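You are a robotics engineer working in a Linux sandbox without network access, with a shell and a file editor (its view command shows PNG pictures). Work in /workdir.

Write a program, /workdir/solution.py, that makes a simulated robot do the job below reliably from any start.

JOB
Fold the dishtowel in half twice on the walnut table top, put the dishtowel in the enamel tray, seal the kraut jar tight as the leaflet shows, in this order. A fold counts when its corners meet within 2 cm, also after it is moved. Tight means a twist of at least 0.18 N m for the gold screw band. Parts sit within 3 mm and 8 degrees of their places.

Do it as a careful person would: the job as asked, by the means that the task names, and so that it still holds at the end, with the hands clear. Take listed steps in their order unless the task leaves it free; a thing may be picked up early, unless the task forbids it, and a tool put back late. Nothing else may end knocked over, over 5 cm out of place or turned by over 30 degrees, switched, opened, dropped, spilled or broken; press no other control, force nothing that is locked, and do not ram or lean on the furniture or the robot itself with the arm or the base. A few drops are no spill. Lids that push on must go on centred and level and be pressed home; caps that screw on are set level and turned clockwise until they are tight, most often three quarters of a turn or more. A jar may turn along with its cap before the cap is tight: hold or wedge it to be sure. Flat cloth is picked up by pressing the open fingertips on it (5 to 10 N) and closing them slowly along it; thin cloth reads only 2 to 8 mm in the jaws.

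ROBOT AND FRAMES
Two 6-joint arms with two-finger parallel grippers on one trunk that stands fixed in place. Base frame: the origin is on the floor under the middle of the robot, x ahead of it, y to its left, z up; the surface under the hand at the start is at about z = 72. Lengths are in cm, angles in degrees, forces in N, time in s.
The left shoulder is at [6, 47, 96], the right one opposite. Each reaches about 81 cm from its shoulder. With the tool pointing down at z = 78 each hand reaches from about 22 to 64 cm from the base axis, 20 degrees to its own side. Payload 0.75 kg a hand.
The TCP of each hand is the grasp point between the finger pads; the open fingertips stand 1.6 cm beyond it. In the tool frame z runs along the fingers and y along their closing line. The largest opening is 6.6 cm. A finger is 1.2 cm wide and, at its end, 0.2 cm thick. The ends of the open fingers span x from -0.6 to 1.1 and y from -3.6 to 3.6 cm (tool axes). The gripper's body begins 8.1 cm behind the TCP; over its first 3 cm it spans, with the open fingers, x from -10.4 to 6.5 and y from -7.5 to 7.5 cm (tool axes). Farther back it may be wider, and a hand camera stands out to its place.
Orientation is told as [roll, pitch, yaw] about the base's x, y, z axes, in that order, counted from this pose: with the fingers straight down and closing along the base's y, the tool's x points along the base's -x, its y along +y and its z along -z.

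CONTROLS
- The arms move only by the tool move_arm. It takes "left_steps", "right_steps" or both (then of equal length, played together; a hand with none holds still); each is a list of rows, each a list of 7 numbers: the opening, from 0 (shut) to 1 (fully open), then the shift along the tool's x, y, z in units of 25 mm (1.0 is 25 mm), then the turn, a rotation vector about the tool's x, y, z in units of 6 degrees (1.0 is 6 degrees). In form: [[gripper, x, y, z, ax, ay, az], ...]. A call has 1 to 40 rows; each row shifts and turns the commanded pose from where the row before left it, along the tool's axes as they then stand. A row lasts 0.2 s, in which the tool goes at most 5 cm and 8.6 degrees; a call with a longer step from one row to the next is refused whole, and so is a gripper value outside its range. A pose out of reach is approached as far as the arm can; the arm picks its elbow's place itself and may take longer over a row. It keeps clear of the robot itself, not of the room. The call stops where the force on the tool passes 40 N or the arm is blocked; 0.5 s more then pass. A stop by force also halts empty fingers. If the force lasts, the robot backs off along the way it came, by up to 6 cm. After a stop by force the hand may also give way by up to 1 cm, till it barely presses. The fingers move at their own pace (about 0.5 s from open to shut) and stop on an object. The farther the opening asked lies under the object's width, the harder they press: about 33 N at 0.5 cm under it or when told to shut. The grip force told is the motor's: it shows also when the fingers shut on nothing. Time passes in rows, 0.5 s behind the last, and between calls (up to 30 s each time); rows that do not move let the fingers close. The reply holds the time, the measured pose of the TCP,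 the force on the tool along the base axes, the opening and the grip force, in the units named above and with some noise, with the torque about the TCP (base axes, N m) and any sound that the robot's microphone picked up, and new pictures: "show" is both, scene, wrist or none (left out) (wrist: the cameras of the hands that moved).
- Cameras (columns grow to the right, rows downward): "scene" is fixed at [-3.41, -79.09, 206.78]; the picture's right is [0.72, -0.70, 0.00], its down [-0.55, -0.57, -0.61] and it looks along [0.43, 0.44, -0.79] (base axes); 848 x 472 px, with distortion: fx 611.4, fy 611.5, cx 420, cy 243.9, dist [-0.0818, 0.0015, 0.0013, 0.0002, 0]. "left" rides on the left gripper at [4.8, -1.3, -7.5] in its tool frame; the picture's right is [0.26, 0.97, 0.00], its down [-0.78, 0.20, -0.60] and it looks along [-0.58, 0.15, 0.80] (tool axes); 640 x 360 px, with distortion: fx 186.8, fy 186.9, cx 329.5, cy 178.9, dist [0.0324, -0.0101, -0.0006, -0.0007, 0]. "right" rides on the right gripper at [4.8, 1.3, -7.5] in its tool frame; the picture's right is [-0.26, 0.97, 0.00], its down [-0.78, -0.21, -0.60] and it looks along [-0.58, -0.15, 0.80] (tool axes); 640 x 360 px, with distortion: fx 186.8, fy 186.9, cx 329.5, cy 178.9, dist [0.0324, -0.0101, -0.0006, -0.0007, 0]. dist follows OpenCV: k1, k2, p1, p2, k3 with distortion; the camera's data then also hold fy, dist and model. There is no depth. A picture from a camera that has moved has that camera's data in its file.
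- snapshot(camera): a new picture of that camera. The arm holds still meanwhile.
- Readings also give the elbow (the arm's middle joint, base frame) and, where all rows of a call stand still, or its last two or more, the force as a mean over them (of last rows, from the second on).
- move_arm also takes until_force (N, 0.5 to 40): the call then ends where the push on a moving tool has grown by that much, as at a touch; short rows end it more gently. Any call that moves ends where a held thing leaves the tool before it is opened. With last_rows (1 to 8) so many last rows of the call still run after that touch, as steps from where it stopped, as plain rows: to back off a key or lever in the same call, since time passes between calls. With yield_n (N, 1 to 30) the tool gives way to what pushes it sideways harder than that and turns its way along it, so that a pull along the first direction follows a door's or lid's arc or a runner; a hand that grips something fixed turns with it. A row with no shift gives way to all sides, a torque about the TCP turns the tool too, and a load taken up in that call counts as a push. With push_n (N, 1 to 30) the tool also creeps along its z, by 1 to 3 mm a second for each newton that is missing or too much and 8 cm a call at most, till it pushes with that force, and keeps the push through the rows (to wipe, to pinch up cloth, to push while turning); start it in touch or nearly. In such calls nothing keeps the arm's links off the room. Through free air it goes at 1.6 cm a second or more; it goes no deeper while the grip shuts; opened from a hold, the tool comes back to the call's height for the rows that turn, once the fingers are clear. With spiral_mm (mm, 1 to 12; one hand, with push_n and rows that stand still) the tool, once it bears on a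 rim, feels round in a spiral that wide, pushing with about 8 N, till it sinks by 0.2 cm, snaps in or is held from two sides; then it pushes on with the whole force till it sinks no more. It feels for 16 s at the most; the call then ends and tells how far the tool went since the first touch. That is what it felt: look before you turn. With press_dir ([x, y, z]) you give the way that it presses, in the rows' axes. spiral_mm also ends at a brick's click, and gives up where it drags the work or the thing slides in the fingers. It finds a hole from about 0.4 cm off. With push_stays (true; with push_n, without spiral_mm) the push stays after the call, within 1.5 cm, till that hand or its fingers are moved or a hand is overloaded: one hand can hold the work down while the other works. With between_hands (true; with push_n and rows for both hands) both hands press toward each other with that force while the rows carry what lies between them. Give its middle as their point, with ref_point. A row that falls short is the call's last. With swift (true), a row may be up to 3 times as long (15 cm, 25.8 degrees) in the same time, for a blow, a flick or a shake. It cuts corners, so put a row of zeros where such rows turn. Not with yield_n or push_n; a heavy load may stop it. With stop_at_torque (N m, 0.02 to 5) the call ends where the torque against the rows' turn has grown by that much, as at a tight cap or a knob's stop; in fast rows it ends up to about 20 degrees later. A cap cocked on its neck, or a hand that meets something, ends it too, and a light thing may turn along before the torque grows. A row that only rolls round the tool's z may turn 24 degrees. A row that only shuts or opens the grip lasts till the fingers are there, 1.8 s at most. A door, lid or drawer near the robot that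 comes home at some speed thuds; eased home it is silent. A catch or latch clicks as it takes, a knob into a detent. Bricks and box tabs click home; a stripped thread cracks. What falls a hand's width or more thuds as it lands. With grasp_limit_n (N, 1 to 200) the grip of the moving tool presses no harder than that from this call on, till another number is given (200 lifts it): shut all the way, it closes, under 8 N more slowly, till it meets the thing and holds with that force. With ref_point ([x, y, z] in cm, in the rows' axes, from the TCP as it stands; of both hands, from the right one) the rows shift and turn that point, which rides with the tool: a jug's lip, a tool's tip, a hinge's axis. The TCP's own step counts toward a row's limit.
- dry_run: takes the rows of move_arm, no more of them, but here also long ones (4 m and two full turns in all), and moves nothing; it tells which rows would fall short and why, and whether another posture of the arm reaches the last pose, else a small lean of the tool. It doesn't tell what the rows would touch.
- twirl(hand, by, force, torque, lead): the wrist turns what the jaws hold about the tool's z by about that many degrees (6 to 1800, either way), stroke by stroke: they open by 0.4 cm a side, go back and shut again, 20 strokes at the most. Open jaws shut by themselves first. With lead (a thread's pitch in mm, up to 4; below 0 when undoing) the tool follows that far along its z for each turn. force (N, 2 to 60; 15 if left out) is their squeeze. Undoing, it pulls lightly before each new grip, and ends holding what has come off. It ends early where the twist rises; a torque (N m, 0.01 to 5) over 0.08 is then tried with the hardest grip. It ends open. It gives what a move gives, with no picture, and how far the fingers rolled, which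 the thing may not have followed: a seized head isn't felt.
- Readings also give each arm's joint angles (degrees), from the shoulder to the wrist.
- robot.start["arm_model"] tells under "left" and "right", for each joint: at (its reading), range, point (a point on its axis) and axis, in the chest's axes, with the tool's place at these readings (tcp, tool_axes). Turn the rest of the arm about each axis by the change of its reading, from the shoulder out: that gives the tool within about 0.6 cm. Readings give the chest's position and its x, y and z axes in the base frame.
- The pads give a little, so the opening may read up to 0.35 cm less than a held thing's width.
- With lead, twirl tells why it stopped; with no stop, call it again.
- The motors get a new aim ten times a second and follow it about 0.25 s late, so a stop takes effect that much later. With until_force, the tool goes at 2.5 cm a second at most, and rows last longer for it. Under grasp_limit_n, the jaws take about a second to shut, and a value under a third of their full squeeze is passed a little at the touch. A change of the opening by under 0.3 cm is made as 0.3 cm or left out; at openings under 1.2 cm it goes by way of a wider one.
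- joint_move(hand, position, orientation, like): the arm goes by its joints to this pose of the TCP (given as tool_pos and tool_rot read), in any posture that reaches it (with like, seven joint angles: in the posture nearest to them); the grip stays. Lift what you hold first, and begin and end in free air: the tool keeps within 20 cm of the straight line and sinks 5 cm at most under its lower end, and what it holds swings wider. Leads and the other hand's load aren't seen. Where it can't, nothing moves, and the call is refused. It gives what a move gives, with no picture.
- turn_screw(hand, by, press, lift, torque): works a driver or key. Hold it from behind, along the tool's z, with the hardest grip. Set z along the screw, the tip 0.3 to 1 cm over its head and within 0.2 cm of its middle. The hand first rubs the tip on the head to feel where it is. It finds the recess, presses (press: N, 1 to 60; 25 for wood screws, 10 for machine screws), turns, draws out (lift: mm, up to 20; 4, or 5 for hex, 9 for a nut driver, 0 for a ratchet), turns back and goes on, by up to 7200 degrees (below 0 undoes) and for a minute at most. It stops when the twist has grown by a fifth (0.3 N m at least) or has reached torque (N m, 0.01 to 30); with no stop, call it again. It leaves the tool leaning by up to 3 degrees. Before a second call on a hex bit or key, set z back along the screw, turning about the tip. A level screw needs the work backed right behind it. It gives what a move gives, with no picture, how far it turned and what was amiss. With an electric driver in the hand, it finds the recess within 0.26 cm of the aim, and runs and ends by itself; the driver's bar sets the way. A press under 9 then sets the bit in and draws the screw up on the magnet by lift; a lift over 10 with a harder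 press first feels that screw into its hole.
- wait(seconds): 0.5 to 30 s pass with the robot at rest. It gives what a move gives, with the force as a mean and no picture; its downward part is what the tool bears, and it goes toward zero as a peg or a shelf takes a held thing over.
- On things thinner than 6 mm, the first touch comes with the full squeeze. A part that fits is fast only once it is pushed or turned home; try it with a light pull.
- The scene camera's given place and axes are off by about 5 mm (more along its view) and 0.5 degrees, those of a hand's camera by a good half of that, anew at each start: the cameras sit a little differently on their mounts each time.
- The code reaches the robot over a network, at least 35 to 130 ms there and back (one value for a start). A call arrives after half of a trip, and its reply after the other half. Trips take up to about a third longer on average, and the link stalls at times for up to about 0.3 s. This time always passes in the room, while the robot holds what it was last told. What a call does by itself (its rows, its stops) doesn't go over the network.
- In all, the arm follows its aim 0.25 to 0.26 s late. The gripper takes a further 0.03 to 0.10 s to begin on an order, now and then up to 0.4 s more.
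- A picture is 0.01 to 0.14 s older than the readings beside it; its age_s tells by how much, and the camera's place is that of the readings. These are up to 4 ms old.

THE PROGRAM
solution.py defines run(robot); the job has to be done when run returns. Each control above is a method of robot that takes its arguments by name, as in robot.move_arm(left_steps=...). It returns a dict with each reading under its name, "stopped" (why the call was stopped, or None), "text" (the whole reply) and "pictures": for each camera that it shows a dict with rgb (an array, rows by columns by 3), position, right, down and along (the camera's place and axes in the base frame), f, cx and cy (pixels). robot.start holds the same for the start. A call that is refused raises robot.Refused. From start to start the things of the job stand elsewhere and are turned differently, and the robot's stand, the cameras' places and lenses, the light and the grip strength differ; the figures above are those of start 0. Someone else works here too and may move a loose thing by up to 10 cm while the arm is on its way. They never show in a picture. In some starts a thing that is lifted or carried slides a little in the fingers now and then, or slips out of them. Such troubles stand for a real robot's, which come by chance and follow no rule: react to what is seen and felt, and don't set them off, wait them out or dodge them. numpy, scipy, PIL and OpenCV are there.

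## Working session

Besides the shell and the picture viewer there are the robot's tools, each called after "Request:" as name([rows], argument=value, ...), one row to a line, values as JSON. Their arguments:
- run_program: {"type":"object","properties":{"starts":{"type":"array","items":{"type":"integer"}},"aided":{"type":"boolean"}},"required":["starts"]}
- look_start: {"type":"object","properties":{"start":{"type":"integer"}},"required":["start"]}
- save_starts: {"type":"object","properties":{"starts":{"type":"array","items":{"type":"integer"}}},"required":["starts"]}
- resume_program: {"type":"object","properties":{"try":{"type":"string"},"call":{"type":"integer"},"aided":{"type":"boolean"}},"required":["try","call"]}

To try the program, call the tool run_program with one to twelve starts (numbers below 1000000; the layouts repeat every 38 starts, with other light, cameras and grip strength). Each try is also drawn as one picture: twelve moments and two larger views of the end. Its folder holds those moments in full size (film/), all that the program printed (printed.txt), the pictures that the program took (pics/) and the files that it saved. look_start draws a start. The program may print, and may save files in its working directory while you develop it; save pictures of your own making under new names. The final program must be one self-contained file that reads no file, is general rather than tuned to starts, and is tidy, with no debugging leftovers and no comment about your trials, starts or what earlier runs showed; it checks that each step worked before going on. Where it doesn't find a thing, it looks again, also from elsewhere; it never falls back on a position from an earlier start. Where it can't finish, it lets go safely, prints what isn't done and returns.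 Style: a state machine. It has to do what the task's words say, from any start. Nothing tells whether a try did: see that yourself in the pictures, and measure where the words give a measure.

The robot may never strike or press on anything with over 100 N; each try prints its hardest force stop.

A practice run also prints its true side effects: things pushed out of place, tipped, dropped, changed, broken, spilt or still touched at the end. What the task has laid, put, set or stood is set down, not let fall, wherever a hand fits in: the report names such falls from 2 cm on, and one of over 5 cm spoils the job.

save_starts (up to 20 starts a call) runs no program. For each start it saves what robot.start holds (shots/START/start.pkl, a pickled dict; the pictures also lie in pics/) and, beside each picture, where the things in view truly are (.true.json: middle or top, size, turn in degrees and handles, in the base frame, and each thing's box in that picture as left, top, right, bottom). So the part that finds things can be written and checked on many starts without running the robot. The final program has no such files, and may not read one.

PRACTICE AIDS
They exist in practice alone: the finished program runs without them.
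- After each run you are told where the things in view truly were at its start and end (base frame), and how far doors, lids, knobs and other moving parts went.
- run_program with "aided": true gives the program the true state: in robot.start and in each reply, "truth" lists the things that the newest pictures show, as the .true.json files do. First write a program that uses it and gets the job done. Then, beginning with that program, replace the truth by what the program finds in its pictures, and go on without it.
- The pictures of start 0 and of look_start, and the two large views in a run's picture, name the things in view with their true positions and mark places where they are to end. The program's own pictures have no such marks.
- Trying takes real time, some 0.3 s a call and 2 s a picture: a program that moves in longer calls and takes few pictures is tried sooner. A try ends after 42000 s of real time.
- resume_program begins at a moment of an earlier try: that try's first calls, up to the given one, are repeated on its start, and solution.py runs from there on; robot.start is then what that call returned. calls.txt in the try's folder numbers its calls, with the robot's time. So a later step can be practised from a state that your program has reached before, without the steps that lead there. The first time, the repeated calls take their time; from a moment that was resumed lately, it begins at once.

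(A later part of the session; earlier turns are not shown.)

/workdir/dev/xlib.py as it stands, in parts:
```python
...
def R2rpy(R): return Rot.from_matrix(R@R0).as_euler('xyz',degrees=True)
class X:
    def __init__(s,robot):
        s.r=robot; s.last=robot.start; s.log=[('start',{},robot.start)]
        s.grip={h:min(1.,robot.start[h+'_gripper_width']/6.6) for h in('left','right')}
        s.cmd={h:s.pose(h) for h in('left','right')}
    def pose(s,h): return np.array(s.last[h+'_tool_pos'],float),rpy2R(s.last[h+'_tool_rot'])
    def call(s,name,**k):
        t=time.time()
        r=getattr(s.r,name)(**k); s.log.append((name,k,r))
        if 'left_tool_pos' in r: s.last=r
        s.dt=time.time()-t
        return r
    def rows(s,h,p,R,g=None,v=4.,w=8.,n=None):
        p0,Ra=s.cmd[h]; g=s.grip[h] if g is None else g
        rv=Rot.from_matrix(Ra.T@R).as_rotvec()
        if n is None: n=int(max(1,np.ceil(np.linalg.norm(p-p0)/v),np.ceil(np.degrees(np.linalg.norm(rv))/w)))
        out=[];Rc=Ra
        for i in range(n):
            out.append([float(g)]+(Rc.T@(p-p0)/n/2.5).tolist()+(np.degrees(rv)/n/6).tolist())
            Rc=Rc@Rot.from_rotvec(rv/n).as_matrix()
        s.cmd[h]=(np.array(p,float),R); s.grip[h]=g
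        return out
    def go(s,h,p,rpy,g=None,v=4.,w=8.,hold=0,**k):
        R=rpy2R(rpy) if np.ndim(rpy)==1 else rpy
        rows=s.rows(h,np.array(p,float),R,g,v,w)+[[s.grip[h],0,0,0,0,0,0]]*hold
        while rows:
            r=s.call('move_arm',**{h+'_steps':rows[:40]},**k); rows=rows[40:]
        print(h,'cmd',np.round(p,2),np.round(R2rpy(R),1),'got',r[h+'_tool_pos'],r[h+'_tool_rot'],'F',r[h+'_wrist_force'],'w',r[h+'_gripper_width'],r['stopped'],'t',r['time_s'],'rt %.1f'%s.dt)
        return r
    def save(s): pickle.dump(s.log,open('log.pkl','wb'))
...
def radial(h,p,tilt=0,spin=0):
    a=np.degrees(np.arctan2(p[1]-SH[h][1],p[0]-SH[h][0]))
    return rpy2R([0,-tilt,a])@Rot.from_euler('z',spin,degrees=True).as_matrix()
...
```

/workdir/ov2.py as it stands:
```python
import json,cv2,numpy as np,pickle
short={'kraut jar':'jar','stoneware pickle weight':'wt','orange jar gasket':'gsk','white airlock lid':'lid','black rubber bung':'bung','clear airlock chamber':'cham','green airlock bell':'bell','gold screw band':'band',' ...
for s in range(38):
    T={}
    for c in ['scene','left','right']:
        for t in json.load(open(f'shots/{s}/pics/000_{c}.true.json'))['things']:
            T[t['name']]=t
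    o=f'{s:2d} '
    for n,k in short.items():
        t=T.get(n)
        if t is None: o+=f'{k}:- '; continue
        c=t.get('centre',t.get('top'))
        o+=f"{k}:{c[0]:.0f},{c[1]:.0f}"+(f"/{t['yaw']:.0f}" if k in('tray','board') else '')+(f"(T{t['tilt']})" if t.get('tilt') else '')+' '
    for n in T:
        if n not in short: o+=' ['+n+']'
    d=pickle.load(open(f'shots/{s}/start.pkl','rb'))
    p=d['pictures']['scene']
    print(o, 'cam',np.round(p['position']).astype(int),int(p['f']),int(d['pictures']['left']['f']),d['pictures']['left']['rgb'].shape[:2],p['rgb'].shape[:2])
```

View /workdir/v/a.png

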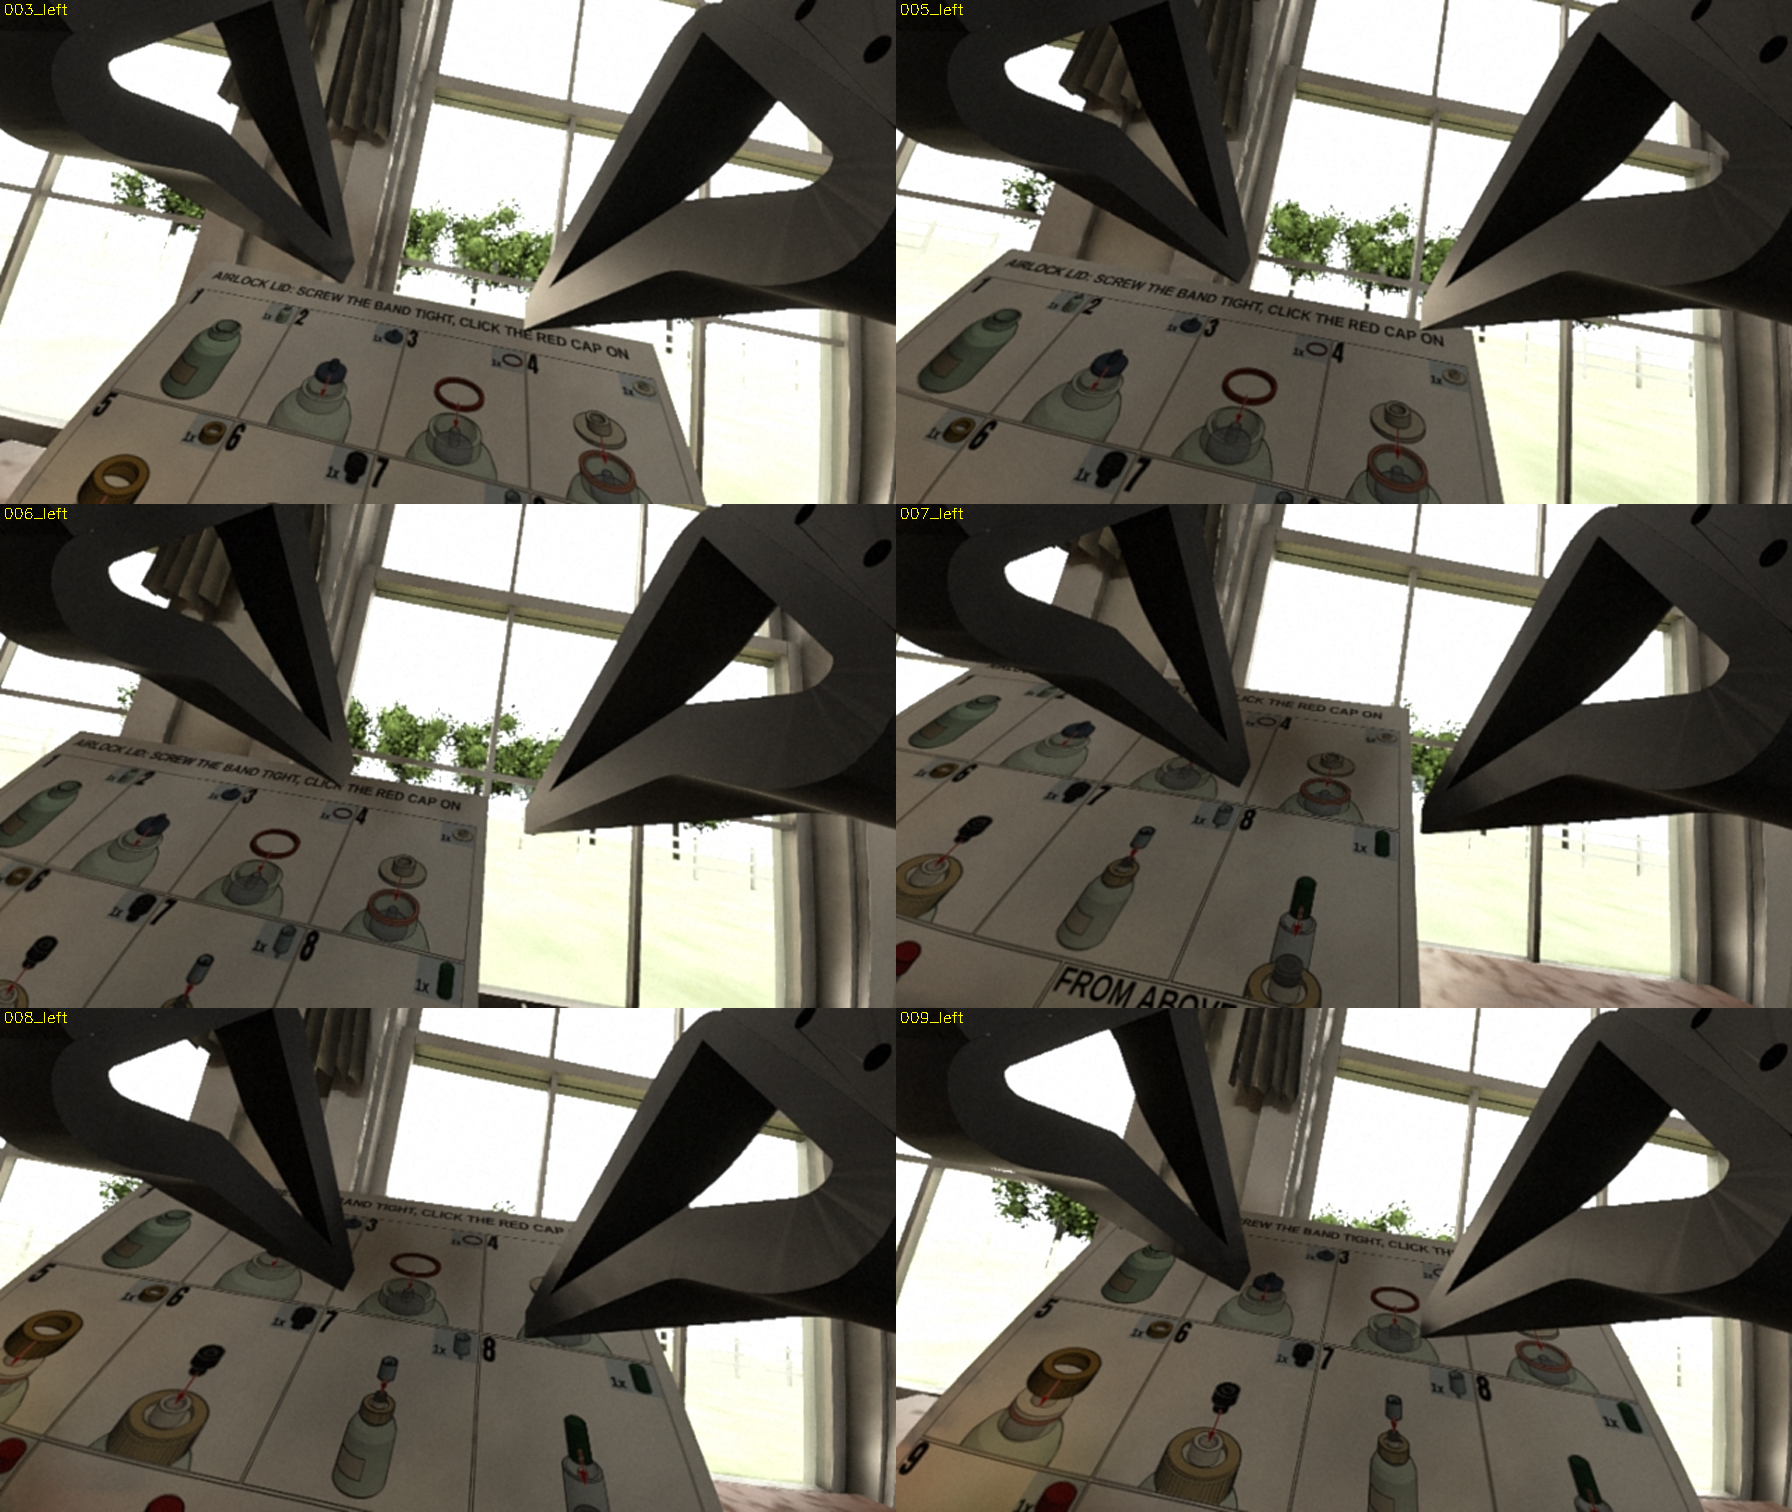

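View /workdir/v/b.png

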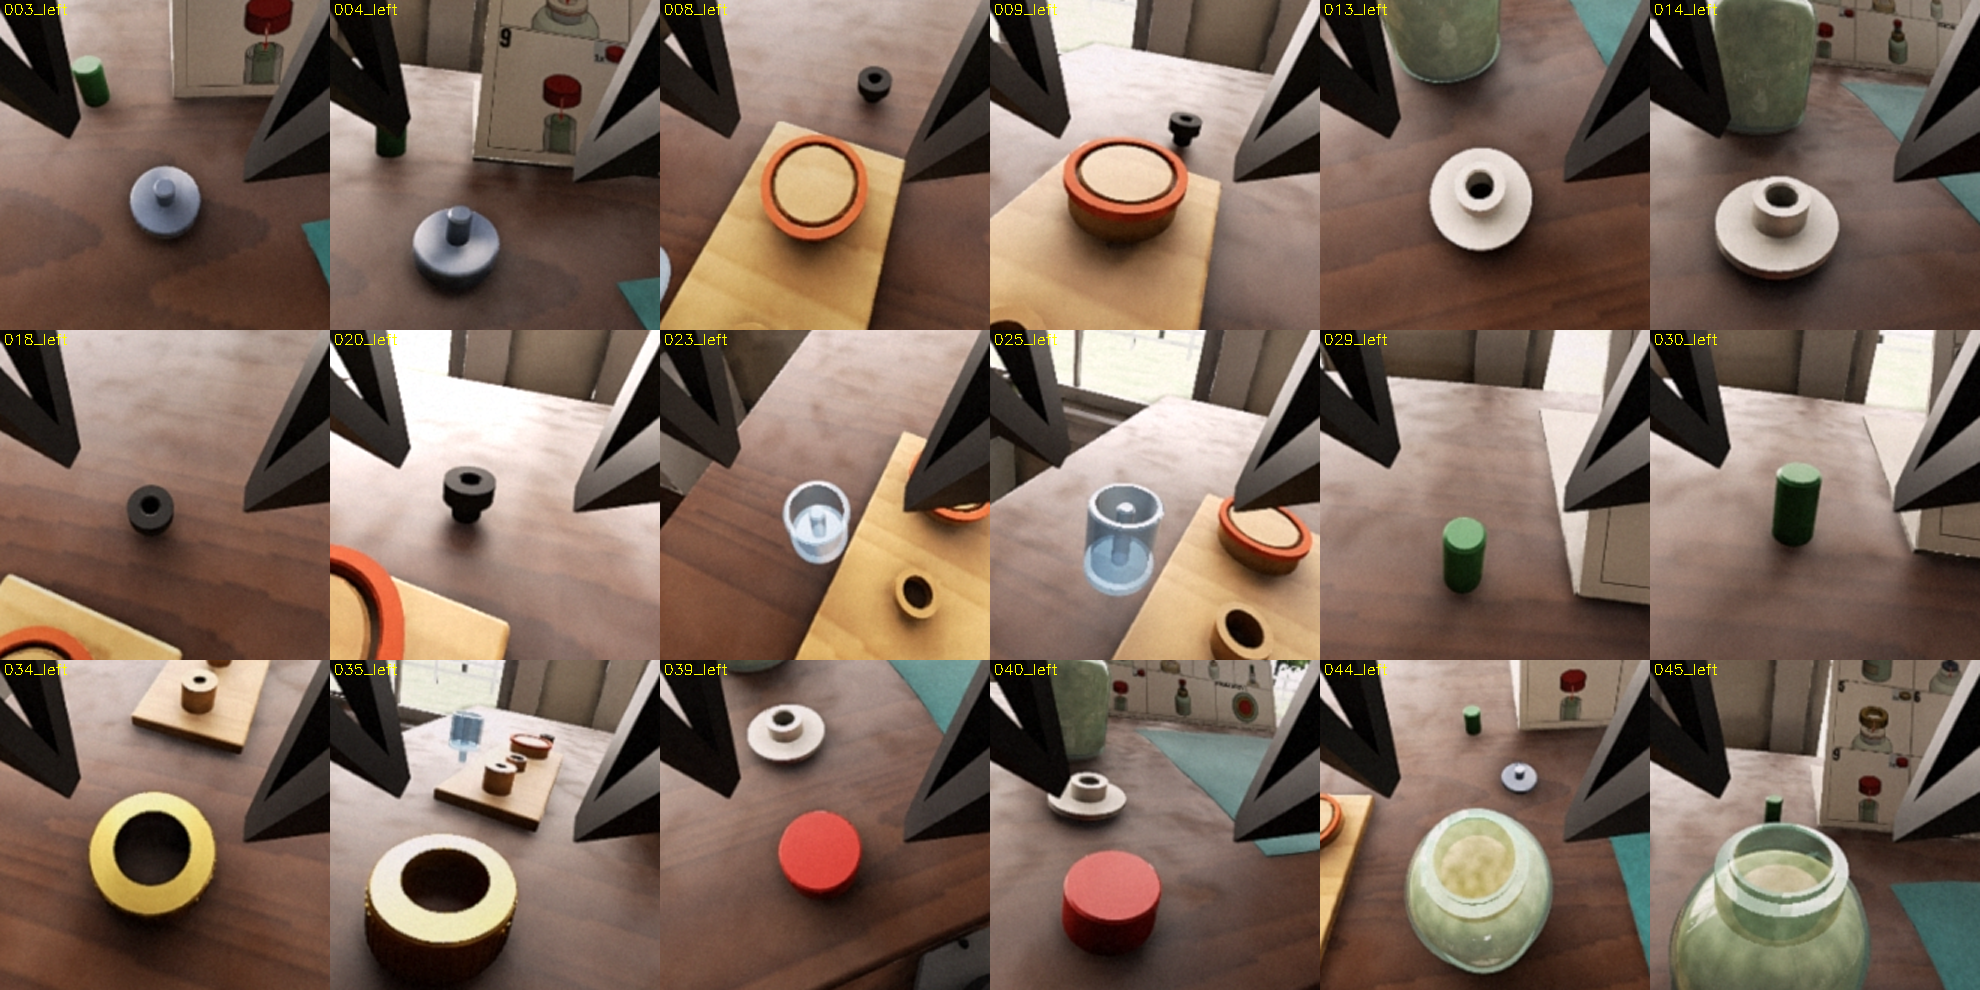

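View /workdir/v/c.png

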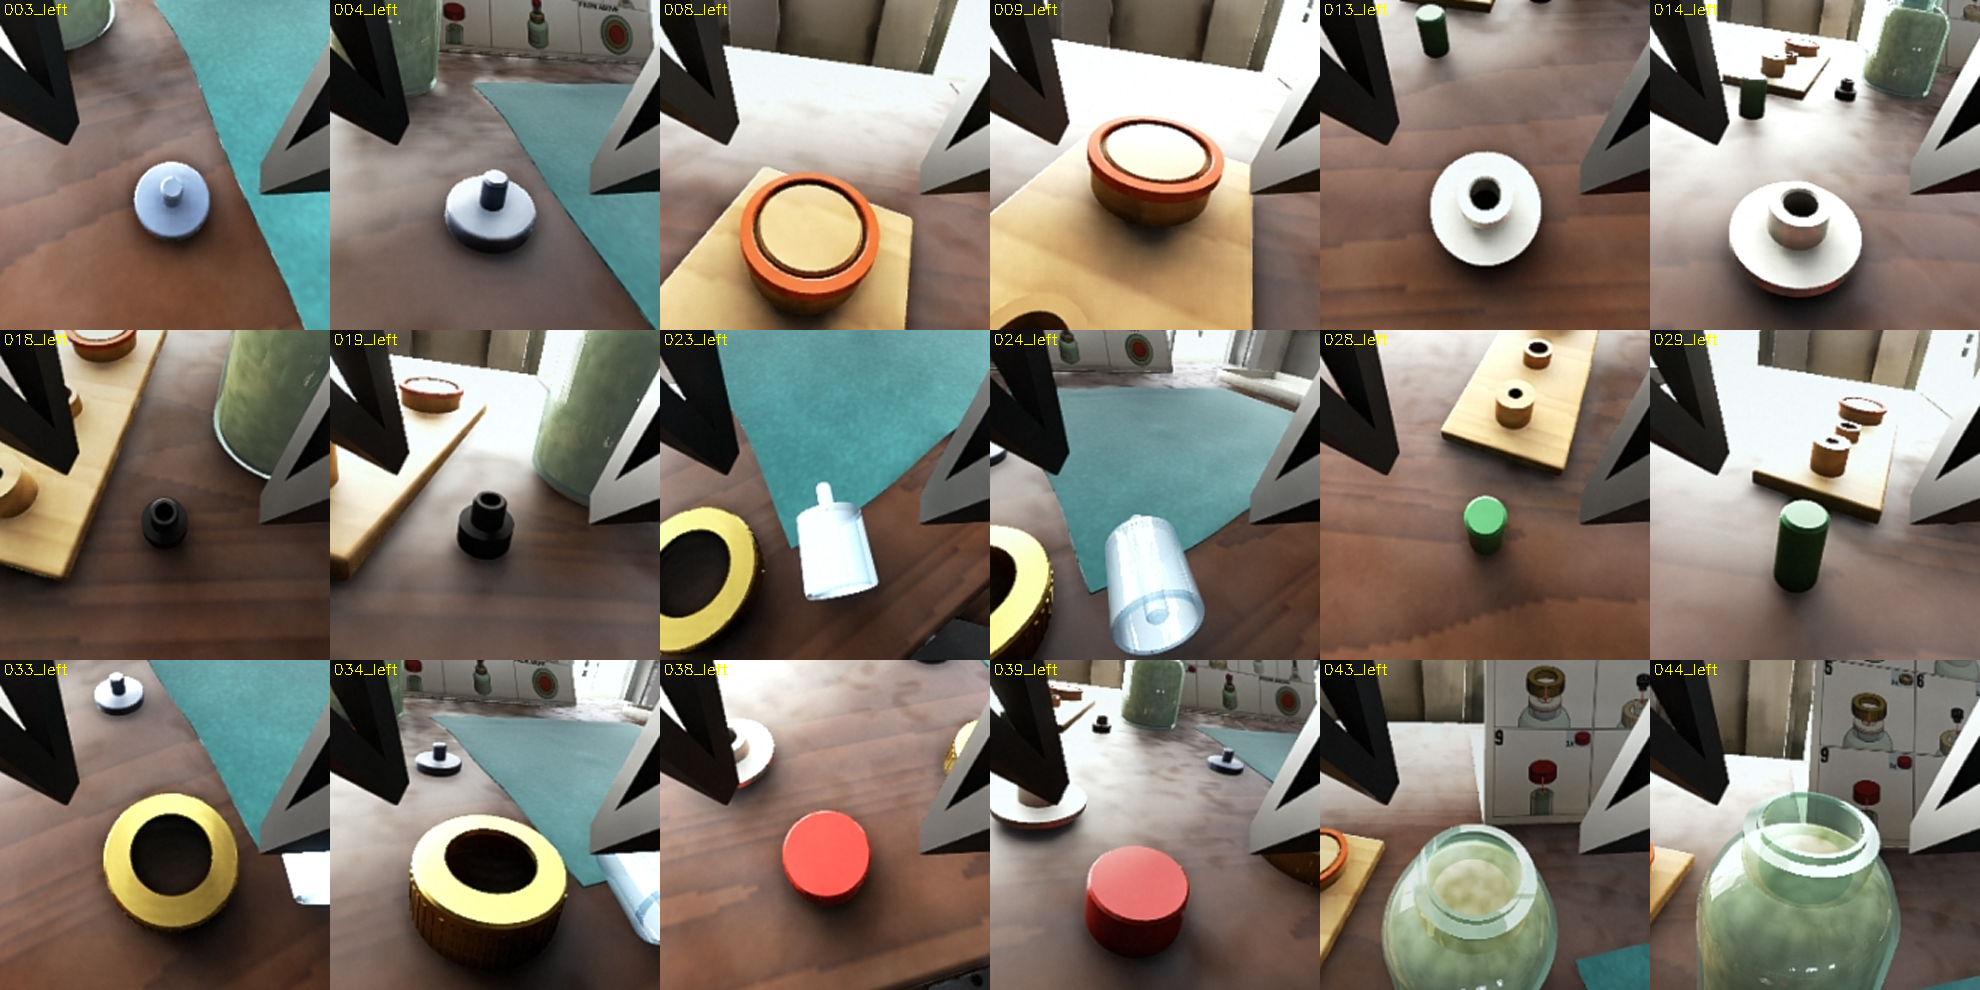

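```bash
cd /workdir
sed -i 's/^        print(h,.cmd/        if s.verbose: print(h,'"'"'cmd/; s/^class X:/START=int(os.getcwd().split("start")[-1].split("_")[0]) if "start" in os.getcwd() else -1\nclass X:\n    verbose=False/' dev/xlib.py
sed -i 's/r=getattr(s.r,name)(\*\*k); s.log.append((name,k,r))/r=getattr(s.r,name)(**k); r["cmd"]=dict(s.cmd); r["rt"]=time.time()-t; s.log.append((name,k,r))/' dev/xlib.py
cat > dev/e3.py <<'E'
def run(robot):
    x=X(robot); h='left'
    try:
        p=np.array([40.,10,92]); R=radial(h,p)
        x.go('right',[30,-35,100],[0,0,0])
        x.go(h,p,R)
        u=-R[:,0]; v=R[:,1]; z=np.array([0,0,1.])
        if START in(3,4,5):
            d={3:u,4:v,5:z}[START]
            for sg,n in((1,8),(-1,12),(1,10)):
                for i in range(n):
                    p=p+sg*.3*d; x.go(h,p,R)
        if START==6:
            for d in(u,v,z,-u,-v,-z):
                p=p+4*d; x.go(h,p,R)
                for w in(.5,1,3): x.call('wait',seconds=w)
        if START==8:
            for vv in(.25,1,4):
                for d in(u,v,z,-u,-v,-z):
                    p=p+3*d; x.go(h,p,R,v=vv,hold=2)
        if START in(10,12):
            for ax in np.eye(3):
              for sg,n in((1,4),(-1,5),(1,4)):
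                for i in range(n):
                    R=R@Rot.from_rotvec(ax*sg*.7,degrees=True).as_matrix(); x.go(h,p,R)
        if START in(13,14):
            g=np.random.default_rng(START)
            for i in range(36):
                p=p+g.normal(0,.8,3); R=R@Rot.from_rotvec(g.normal(0,1.2,3),degrees=True).as_matrix(); x.go(h,p,R,hold=1)
    finally: x.save()
E
cat dev/xlib.py dev/e3.py > solution.py
```

```text
(no output)
```

Request:
run_program(starts=[3,4,5,6,8,10,13,14], aided=true)

```text
start 3: the program ran to its end; ended at 28 s after 32 calls; force stops 0; side effects: none; picture: runs/005_start3/film.png
truly, at the start (base frame, cm): dishtowel middle [45.9, -0.1, 72.1], its own corners [[30.7, 20.8, 72.1], [30.7, -19.4, 72.1], [60.5, -20.4, 72.1], [60.4, 19.9, 72.1]], 100% lying open; walnut table top top [59.0, 2.0, 72.0], turned -90.0 degrees; enamel tray top [50.7, -34.0, 72.4], turned -96.0 degrees; kraut jar middle [51.0, 30.5, 77.7], turned 166.0 degrees; stoneware pickle weight middle [61.9, 26.5, 73.0], turned 3.0 degrees; orange jar gasket middle [57.7, 45.5, 74.4], turned -96.0 degrees; white airlock lid middle [37.8, 30.6, 73.0], turned 128.0 degrees; black rubber bung middle [65.6, 43.7, 72.9], turned 84.0 degrees; clear airlock chamber middle [51.9, 51.9, 74.5], turned 129.0 degrees; green airlock bell middle [69.7, 31.0, 73.5], turned -70.0 degrees; gold screw band middle [33.9, 46.8, 72.9], turned -153.0 degrees; red airlock cap middle [29.0, 31.0, 72.8], turned -39.0 degrees; airlock parts board middle [51.7, 46.2, 73.5], turned -96.0 degrees; enamel tray middle [50.7, -34.0, 73.2], turned -96.0 degrees
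truly, at the end (base frame, cm): dishtowel middle [45.9, -0.1, 72.1], its own corners [[30.7, 20.8, 72.1], [30.7, -19.4, 72.1], [60.5, -20.4, 72.1], [60.4, 19.9, 72.1]], 100% lying open; walnut table top top [59.0, 2.0, 72.0], turned -90.0 degrees; enamel tray top [50.7, -34.0, 72.4], turned -96.0 degrees; kraut jar middle [51.0, 30.5, 77.7], turned 166.0 degrees; stoneware pickle weight middle [61.9, 26.5, 73.0], turned 3.0 degrees; orange jar gasket middle [57.7, 45.5, 74.4], turned -96.0 degrees; white airlock lid middle [37.8, 30.6, 73.0], turned 128.0 degrees; black rubber bung middle [65.6, 43.7, 72.9], turned 84.0 degrees; clear airlock chamber middle [51.9, 51.9, 74.5], turned 129.0 degrees; green airlock bell middle [69.7, 31.0, 73.5], turned -70.0 degrees; gold screw band middle [33.9, 46.8, 72.9], turned -153.0 degrees; red airlock cap middle [29.0, 31.0, 72.8], turned -39.0 degrees; enamel tray middle [50.7, -34.0, 73.2], turned -96.0 degrees; kraut jar leaflet middle [77.6, 4.2, 85.3], turned -92.0 degrees; airlock parts board middle [51.7, 46.2, 73.5], turned -96.0 degrees

start 4: the program ran to its end; ended at 29 s after 32 calls; force stops 0; side effects: none; picture: runs/005_start4/film.png
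truly, at the start (base frame, cm): dishtowel middle [45.9, -0.1, 72.1], its own corners [[30.7, 20.8, 72.1], [30.7, -19.4, 72.1], [60.5, -20.4, 72.1], [60.4, 19.9, 72.1]], 100% lying open; walnut table top top [59.0, 2.0, 72.0], turned -90.0 degrees; enamel tray top [53.2, -38.2, 72.4], turned -89.0 degrees; kraut jar middle [56.6, 25.5, 77.7], turned -81.0 degrees; stoneware pickle weight middle [52.5, 33.8, 73.0], turned -3.0 degrees; orange jar gasket middle [54.8, 43.5, 74.4], turned -103.0 degrees; white airlock lid middle [45.5, 31.3, 73.0], turned -146.0 degrees; black rubber bung middle [62.1, 48.4, 72.9], turned -80.0 degrees; clear airlock chamber middle [25.9, 31.7, 74.5], turned 35.0 degrees; green airlock bell middle [66.7, 26.1, 73.5], turned 24.0 degrees; gold screw band middle [35.3, 25.6, 72.9], turned -27.0 degrees; red airlock cap middle [34.6, 40.8, 72.8], turned 49.0 degrees; airlock parts board middle [49.0, 44.8, 73.5], turned -103.0 degrees
truly, at the end (base frame, cm): dishtowel middle [45.9, -0.1, 72.1], its own corners [[30.7, 20.8, 72.1], [30.7, -19.4, 72.1], [60.5, -20.4, 72.1], [60.4, 19.9, 72.1]], 100% lying open; walnut table top top [59.0, 2.0, 72.0], turned -90.0 degrees; enamel tray top [53.2, -38.2, 72.4], turned -89.0 degrees; kraut jar middle [56.6, 25.5, 77.7], turned -81.0 degrees; stoneware pickle weight middle [52.5, 33.8, 73.0], turned -3.0 degrees; orange jar gasket middle [54.8, 43.5, 74.4], turned -103.0 degrees; white airlock lid middle [45.5, 31.3, 73.0], turned -146.0 degrees; black rubber bung middle [62.1, 48.4, 72.9], turned -80.0 degrees; clear airlock chamber middle [25.9, 31.7, 74.5], turned 35.0 degrees; green airlock bell middle [66.7, 26.1, 73.5], turned 24.0 degrees; gold screw band middle [35.3, 25.6, 72.9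], turned -27.0 degrees; red airlock cap middle [34.6, 40.8, 72.8], turned 49.0 degrees; enamel tray middle [53.2, -38.2, 73.2], turned -89.0 degrees; airlock parts board middle [49.0, 44.8, 73.5], turned -103.0 degrees; kraut jar leaflet middle [78.2, -3.0, 85.3], turned -98.0 degrees

start 5: the program ran to its end; ended at 28 s after 32 calls; force stops 0; side effects: none; picture: runs/005_start5/film.png
truly, at the start (base frame, cm): dishtowel middle [44.2, -0.2, 72.1], its own corners [[28.0, 20.0, 72.1], [29.8, -20.1, 72.1], [59.5, -19.8, 72.1], [57.7, 20.4, 72.1]], 100% lying open; walnut table top top [59.0, 2.0, 72.0], turned -90.0 degrees; kraut jar middle [52.9, 33.0, 77.7], turned -90.0 degrees; stoneware pickle weight middle [45.3, 54.7, 73.0], turned -55.0 degrees; orange jar gasket middle [56.5, 43.0, 74.4], turned -90.0 degrees; white airlock lid middle [66.5, 47.4, 73.0], turned -114.0 degrees; black rubber bung middle [51.9, 49.0, 72.9], turned -23.0 degrees; clear airlock chamber middle [37.5, 26.7, 74.5], turned 41.0 degrees; green airlock bell middle [72.1, 30.7, 73.5], turned 37.0 degrees; gold screw band middle [28.6, 36.0, 72.9], turned 167.0 degrees; red airlock cap middle [40.9, 24.5, 72.8], turned 122.0 degrees; airlock parts board middle [50.5, 43.0, 73.5], turned -90.0 degrees; kraut jar leaflet middle [75.6, -0.2, 85.3], turned -83.0 degrees
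truly, at the end (base frame, cm): dishtowel middle [44.2, -0.2, 72.1], its own corners [[28.0, 20.0, 72.1], [29.8, -20.1, 72.1], [59.5, -19.8, 72.1], [57.7, 20.4, 72.1]], 100% lying open; walnut table top top [59.0, 2.0, 72.0], turned -90.0 degrees; enamel tray top [56.0, -38.0, 72.4], turned -95.0 degrees; kraut jar middle [52.9, 33.0, 77.7], turned -90.0 degrees; stoneware pickle weight middle [45.3, 54.7, 73.0], turned -55.0 degrees; orange jar gasket middle [56.5, 43.0, 74.4], turned -90.0 degrees; white airlock lid middle [66.5, 47.4, 73.0], turned -114.0 degrees; black rubber bung middle [51.9, 49.0, 72.9], turned -23.0 degrees; clear airlock chamber middle [37.5, 26.7, 74.5], turned 41.0 degrees; green airlock bell middle [72.1, 30.7, 73.5], turned 37.0 degrees; gold screw band middle [28.6, 36.0, 72.9], turned 167.0 degrees; red airlock cap middle [40.9, 24.5, 72.8], turned 122.0 degrees; enamel tray middle [56.0, -38.0, 73.2], turned -95.0 degrees; kraut jar leaflet middle [75.6, -0.2, 85.3], turned -83.0 degrees; airlock parts board middle [50.5, 43.0, 73.5], turned -90.0 degrees

start 6: the program ran to its end; ended at 47 s after 26 calls; force stops 0; side effects: none; picture: runs/005_start6/film.png
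truly, at the start (base frame, cm): dishtowel middle [46.9, -5.9, 72.1], its own corners [[30.7, 14.3, 72.1], [32.5, -25.8, 72.1], [62.2, -25.6, 72.1], [60.4, 14.6, 72.1]], 100% lying open; walnut table top top [59.0, -3.0, 72.0], turned -90.0 degrees; enamel tray top [43.9, -43.5, 72.4], turned -79.0 degrees; kraut jar middle [60.3, 21.4, 77.7], turned -77.0 degrees; stoneware pickle weight middle [38.5, 21.3, 73.0], turned -180.0 degrees; orange jar gasket middle [56.0, 38.3, 74.4], turned -87.0 degrees; white airlock lid middle [49.0, 20.5, 73.0], turned -34.0 degrees; black rubber bung middle [44.9, 28.9, 72.9], turned 150.0 degrees; clear airlock chamber middle [33.4, 28.0, 74.5], turned -162.0 degrees; green airlock bell middle [51.1, 46.0, 73.5], turned 124.0 degrees; gold screw band middle [31.7, 35.8, 72.9], turned 151.0 degrees; red airlock cap middle [64.4, 34.2, 72.8], turned 137.0 degrees; airlock parts board middle [50.0, 38.0, 73.5], turned -87.0 degrees
truly, at the end (base frame, cm): dishtowel middle [46.9, -5.9, 72.1], its own corners [[30.7, 14.3, 72.1], [32.5, -25.8, 72.1], [62.2, -25.6, 72.1], [60.4, 14.6, 72.1]], 100% lying open; walnut table top top [59.0, -3.0, 72.0], turned -90.0 degrees; enamel tray top [43.9, -43.5, 72.4], turned -79.0 degrees; kraut jar middle [60.3, 21.4, 77.7], turned -77.0 degrees; stoneware pickle weight middle [38.5, 21.3, 73.0], turned -180.0 degrees; orange jar gasket middle [56.0, 38.3, 74.4], turned -87.0 degrees; white airlock lid middle [49.0, 20.5, 73.0], turned -34.0 degrees; black rubber bung middle [44.9, 28.9, 72.9], turned 150.0 degrees; green airlock bell middle [51.1, 46.0, 73.5], turned 124.0 degrees; gold screw band middle [31.7, 35.8, 72.9], turned 151.0 degrees; red airlock cap middle [64.4, 34.2,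 72.8], turned 137.0 degrees; enamel tray middle [43.9, -43.5, 73.2], turned -79.0 degrees; airlock parts board middle [50.0, 38.0, 73.5], turned -87.0 degrees; kraut jar leaflet middle [79.4, 10.6, 85.3], turned -89.0 degrees

start 8: the program ran to its end; ended at 41 s after 20 calls; force stops 0; side effects: none; picture: runs/005_start8/film.png
truly, at the start (base frame, cm): dishtowel middle [49.3, -11.0, 72.1], its own corners [[34.2, 10.0, 72.1], [34.0, -30.2, 72.1], [63.7, -31.4, 72.1], [63.9, 8.9, 72.1]], 100% lying open; walnut table top top [59.0, -8.0, 72.0], turned -90.0 degrees; enamel tray top [54.5, -47.2, 72.4], turned -83.0 degrees; kraut jar middle [61.6, 20.3, 77.7], turned -163.0 degrees; stoneware pickle weight middle [46.2, 12.3, 73.0], turned 179.0 degrees; orange jar gasket middle [55.8, 32.6, 74.4], turned -105.0 degrees; white airlock lid middle [42.7, 21.4, 73.0], turned 8.0 degrees; black rubber bung middle [63.4, 37.8, 72.9], turned -95.0 degrees; clear airlock chamber middle [50.7, 22.5, 74.5], turned -55.0 degrees; green airlock bell middle [37.1, 28.3, 73.5], turned 4.0 degrees; gold screw band middle [31.1, 16.8, 72.9], turned 168.0 degrees; red airlock cap middle [28.7, 33.8, 72.8], turned 116.0 degrees; airlock parts board middle [50.0, 34.1, 73.5], turned -105.0 degrees
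truly, at the end (base frame, cm): dishtowel middle [49.3, -11.0, 72.1], its own corners [[34.2, 10.0, 72.1], [34.0, -30.2, 72.1], [63.7, -31.4, 72.1], [63.9, 8.9, 72.1]], 100% lying open; walnut table top top [59.0, -8.0, 72.0], turned -90.0 degrees; enamel tray top [54.5, -47.2, 72.4], turned -83.0 degrees; kraut jar middle [61.6, 20.3, 77.7], turned -163.0 degrees; stoneware pickle weight middle [46.2, 12.3, 73.0], turned 179.0 degrees; orange jar gasket middle [55.8, 32.6, 74.4], turned -105.0 degrees; white airlock lid middle [42.7, 21.4, 73.0], turned 8.0 degrees; black rubber bung middle [63.4, 37.8, 72.9], turned -95.0 degrees; clear airlock chamber middle [50.7, 22.5, 74.5], turned -55.0 degrees; green airlock bell middle [37.1, 28.3, 73.5], turned 4.0 degrees; gold screw band middle [31.1, 16.8, 72.9], turned 168.0 degrees; red airlock cap middle [28.7, 33.8, 72.8], turned 116.0 degrees; airlock parts board middle [50.0, 34.1, 73.5], turned -105.0 degrees; enamel tray middle [54.5, -47.2, 73.2], turned -83.0 degrees

start 10: the program ran to its end; ended at 34 s after 41 calls; force stops 0; side effects: none; picture: runs/005_start10/film.png
truly, at the start (base frame, cm): dishtowel middle [45.9, -10.1, 72.1], its own corners [[30.7, 10.8, 72.1], [30.7, -29.4, 72.1], [60.5, -30.4, 72.1], [60.4, 9.9, 72.1]], 100% lying open; walnut table top top [59.0, -8.0, 72.0], turned -90.0 degrees; enamel tray top [50.4, -49.0, 72.4], turned -66.0 degrees; kraut jar middle [44.1, 16.7, 77.7], turned -30.0 degrees; stoneware pickle weight middle [53.8, 22.5, 73.0], turned 139.0 degrees; orange jar gasket middle [59.9, 33.3, 74.4], turned -89.0 degrees; white airlock lid middle [26.7, 32.0, 73.0], turned 91.0 degrees; black rubber bung middle [58.6, 40.2, 72.9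], turned 90.0 degrees; clear airlock chamber middle [39.6, 26.2, 74.5], turned -128.0 degrees; green airlock bell middle [62.0, 44.8, 73.5], turned 84.0 degrees; gold screw band middle [31.3, 17.8, 72.9], turned 173.0 degrees; red airlock cap middle [35.8, 36.4, 72.8], turned -174.0 degrees; airlock parts board middle [53.9, 33.2, 73.5], turned -89.0 degrees
truly, at the end (base frame, cm): dishtowel middle [45.9, -10.1, 72.1], its own corners [[30.7, 10.8, 72.1], [30.7, -29.4, 72.1], [60.5, -30.4, 72.1], [60.4, 9.9, 72.1]], 100% lying open; walnut table top top [59.0, -8.0, 72.0], turned -90.0 degrees; enamel tray top [50.4, -49.0, 72.4], turned -66.0 degrees; kraut jar middle [44.1, 16.7, 77.7], turned -30.0 degrees; stoneware pickle weight middle [53.8, 22.5, 73.0], turned 139.0 degrees; orange jar gasket middle [59.9, 33.3, 74.4], turned -89.0 degrees; white airlock lid middle [26.7, 32.0, 73.0], turned 91.0 degrees; black rubber bung middle [58.6, 40.2, 72.9], turned 90.0 degrees; clear airlock chamber middle [39.6, 26.2, 74.5], turned -128.0 degrees; green airlock bell middle [62.0, 44.8, 73.5], turned 84.0 degrees; gold screw band middle [31.3, 17.8, 72.9], turned 173.0 degrees; red airlock cap middle [35.8, 36.4, 72.8], turned -174.0 degrees; airlock parts board middle [53.9, 33.2, 73.5], turned -89.0 degrees; enamel tray middle [50.4, -49.0, 73.2], turned -66.0 degrees; kraut jar leaflet middle [81.3, -2.4, 85.3], turned -92.0 degrees

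start 13: the program ran to its end; ended at 39 s after 38 calls; force stops 0; side effects: none; picture: runs/005_start13/film.png
truly, at the start (base frame, cm): dishtowel middle [41.0, -5.1, 72.1], its own corners [[25.7, 15.8, 72.1], [25.8, -24.4, 72.1], [55.5, -25.4, 72.1], [55.4, 14.9, 72.1]], 100% lying open; walnut table top top [54.0, -3.0, 72.0], turned -90.0 degrees; kraut jar middle [50.3, 21.0, 77.7], turned -96.0 degrees; stoneware pickle weight middle [53.9, 29.7, 73.0], turned -98.0 degrees; orange jar gasket middle [62.3, 44.4, 74.4], turned -69.0 degrees; white airlock lid middle [38.5, 21.5, 73.0], turned -90.0 degrees; black rubber bung middle [42.5, 16.4, 72.9], turned 11.0 degrees; clear airlock chamber middle [36.3, 45.3, 74.5], turned -61.0 degrees; green airlock bell middle [23.6, 38.3, 73.5], turned -63.0 degrees; gold screw band middle [28.8, 21.1, 72.9], turned -162.0 degrees; red airlock cap middle [37.4, 34.6, 72.8], turned -117.0 degrees; airlock parts board middle [56.7, 42.3, 73.5], turned -69.0 degrees
truly, at the end (base frame, cm): dishtowel middle [41.0, -5.1, 72.1], its own corners [[25.7, 15.8, 72.1], [25.8, -24.4, 72.1], [55.5, -25.4, 72.1], [55.4, 14.9, 72.1]], 100% lying open; walnut table top top [54.0, -3.0, 72.0], turned -90.0 degrees; enamel tray top [46.4, -44.2, 72.4], turned -101.0 degrees; kraut jar middle [50.3, 21.0, 77.7], turned -96.0 degrees; stoneware pickle weight middle [53.9, 29.7, 73.0], turned -98.0 degrees; orange jar gasket middle [62.3, 44.4, 74.4], turned -69.0 degrees; white airlock lid middle [38.5, 21.5, 73.0], turned -90.0 degrees; black rubber bung middle [42.5, 16.4, 72.9], turned 11.0 degrees; clear airlock chamber middle [36.3, 45.3, 74.5], turned -61.0 degrees; green airlock bell middle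 [23.6, 38.3, 73.5], turned -63.0 degrees; gold screw band middle [28.8, 21.1, 72.9], turned -162.0 degrees; red airlock cap middle [37.4, 34.6, 72.8], turned -117.0 degrees; enamel tray middle [46.4, -44.2, 73.2], turned -101.0 degrees; kraut jar leaflet middle [77.3, 7.0, 85.3], turned -89.0 degrees; airlock parts board middle [56.7, 42.3, 73.5], turned -69.0 degrees

start 14: the program ran to its end; ended at 39 s after 38 calls; force stops 0; side effects: none; picture: runs/005_start14/film.png
truly, at the start (base frame, cm): dishtowel middle [47.4, -1.5, 72.1], its own corners [[32.1, 19.4, 72.1], [32.1, -20.8, 72.1], [61.8, -21.8, 72.1], [61.8, 18.4, 72.1]], 100% lying open; walnut table top top [59.0, 2.0, 72.0], turned -90.0 degrees; enamel tray top [54.0, -38.2, 72.4], turned -117.0 degrees; kraut jar middle [50.1, 29.1, 77.7], turned -71.0 degrees; stoneware pickle weight middle [67.7, 33.8, 73.0], turned -110.0 degrees; orange jar gasket middle [56.5, 43.0, 74.4], turned -90.0 degrees; white airlock lid middle [60.8, 32.5, 73.0], turned 98.0 degrees; black rubber bung middle [62.9, 40.4, 72.9], turned -159.0 degrees; clear airlock chamber middle [26.3, 29.6, 74.5], turned 118.0 degrees; green airlock bell middle [36.7, 33.7, 73.5], turned 156.0 degrees; gold screw band middle [55.5, 55.7, 72.9], turned -122.0 degrees; red airlock cap middle [37.7, 24.5, 72.8], turned -49.0 degrees; airlock parts board middle [50.5, 43.0, 73.5], turned -90.0 degrees
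truly, at the end (base frame, cm): dishtowel middle [47.4, -1.5, 72.1], its own corners [[32.1, 19.4, 72.1], [32.1, -20.8, 72.1], [61.8, -21.8, 72.1], [61.8, 18.4, 72.1]], 100% lying open; walnut table top top [59.0, 2.0, 72.0], turned -90.0 degrees; enamel tray top [54.0, -38.2, 72.4], turned -117.0 degrees; kraut jar middle [50.1, 29.1, 77.7], turned -71.0 degrees; stoneware pickle weight middle [67.7, 33.8, 73.0], turned -110.0 degrees; orange jar gasket middle [56.5, 43.0, 74.4], turned -90.0 degrees; white airlock lid middle [60.8, 32.5, 73.0], turned 98.0 degrees; black rubber bung middle [62.9, 40.4, 72.9], turned -159.0 degrees; clear airlock chamber middle [26.3, 29.6, 74.5], turned 118.0 degrees; green airlock bell middle [36.7, 33.7, 73.5], turned 156.0 degrees; gold screw band middle [55.5, 55.7, 72.9], turned -122.0 degrees; red airlock cap middle [37.7, 24.5, 72.8], turned -49.0 degrees; enamel tray middle [54.0, -38.2, 73.2], turned -117.0 degrees; kraut jar leaflet middle [79.4, 4.9, 85.3], turned -91.0 degrees; airlock parts board middle [50.5, 43.0, 73.5], turned -90.0 degrees
```

```bash
ls /workdir/runs
```

```text
003_start19
004_start1
004_start19
004_start3
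005_start10
005_start13
005_start14
005_start3
005_start4
005_start5
005_start6
005_start8
```

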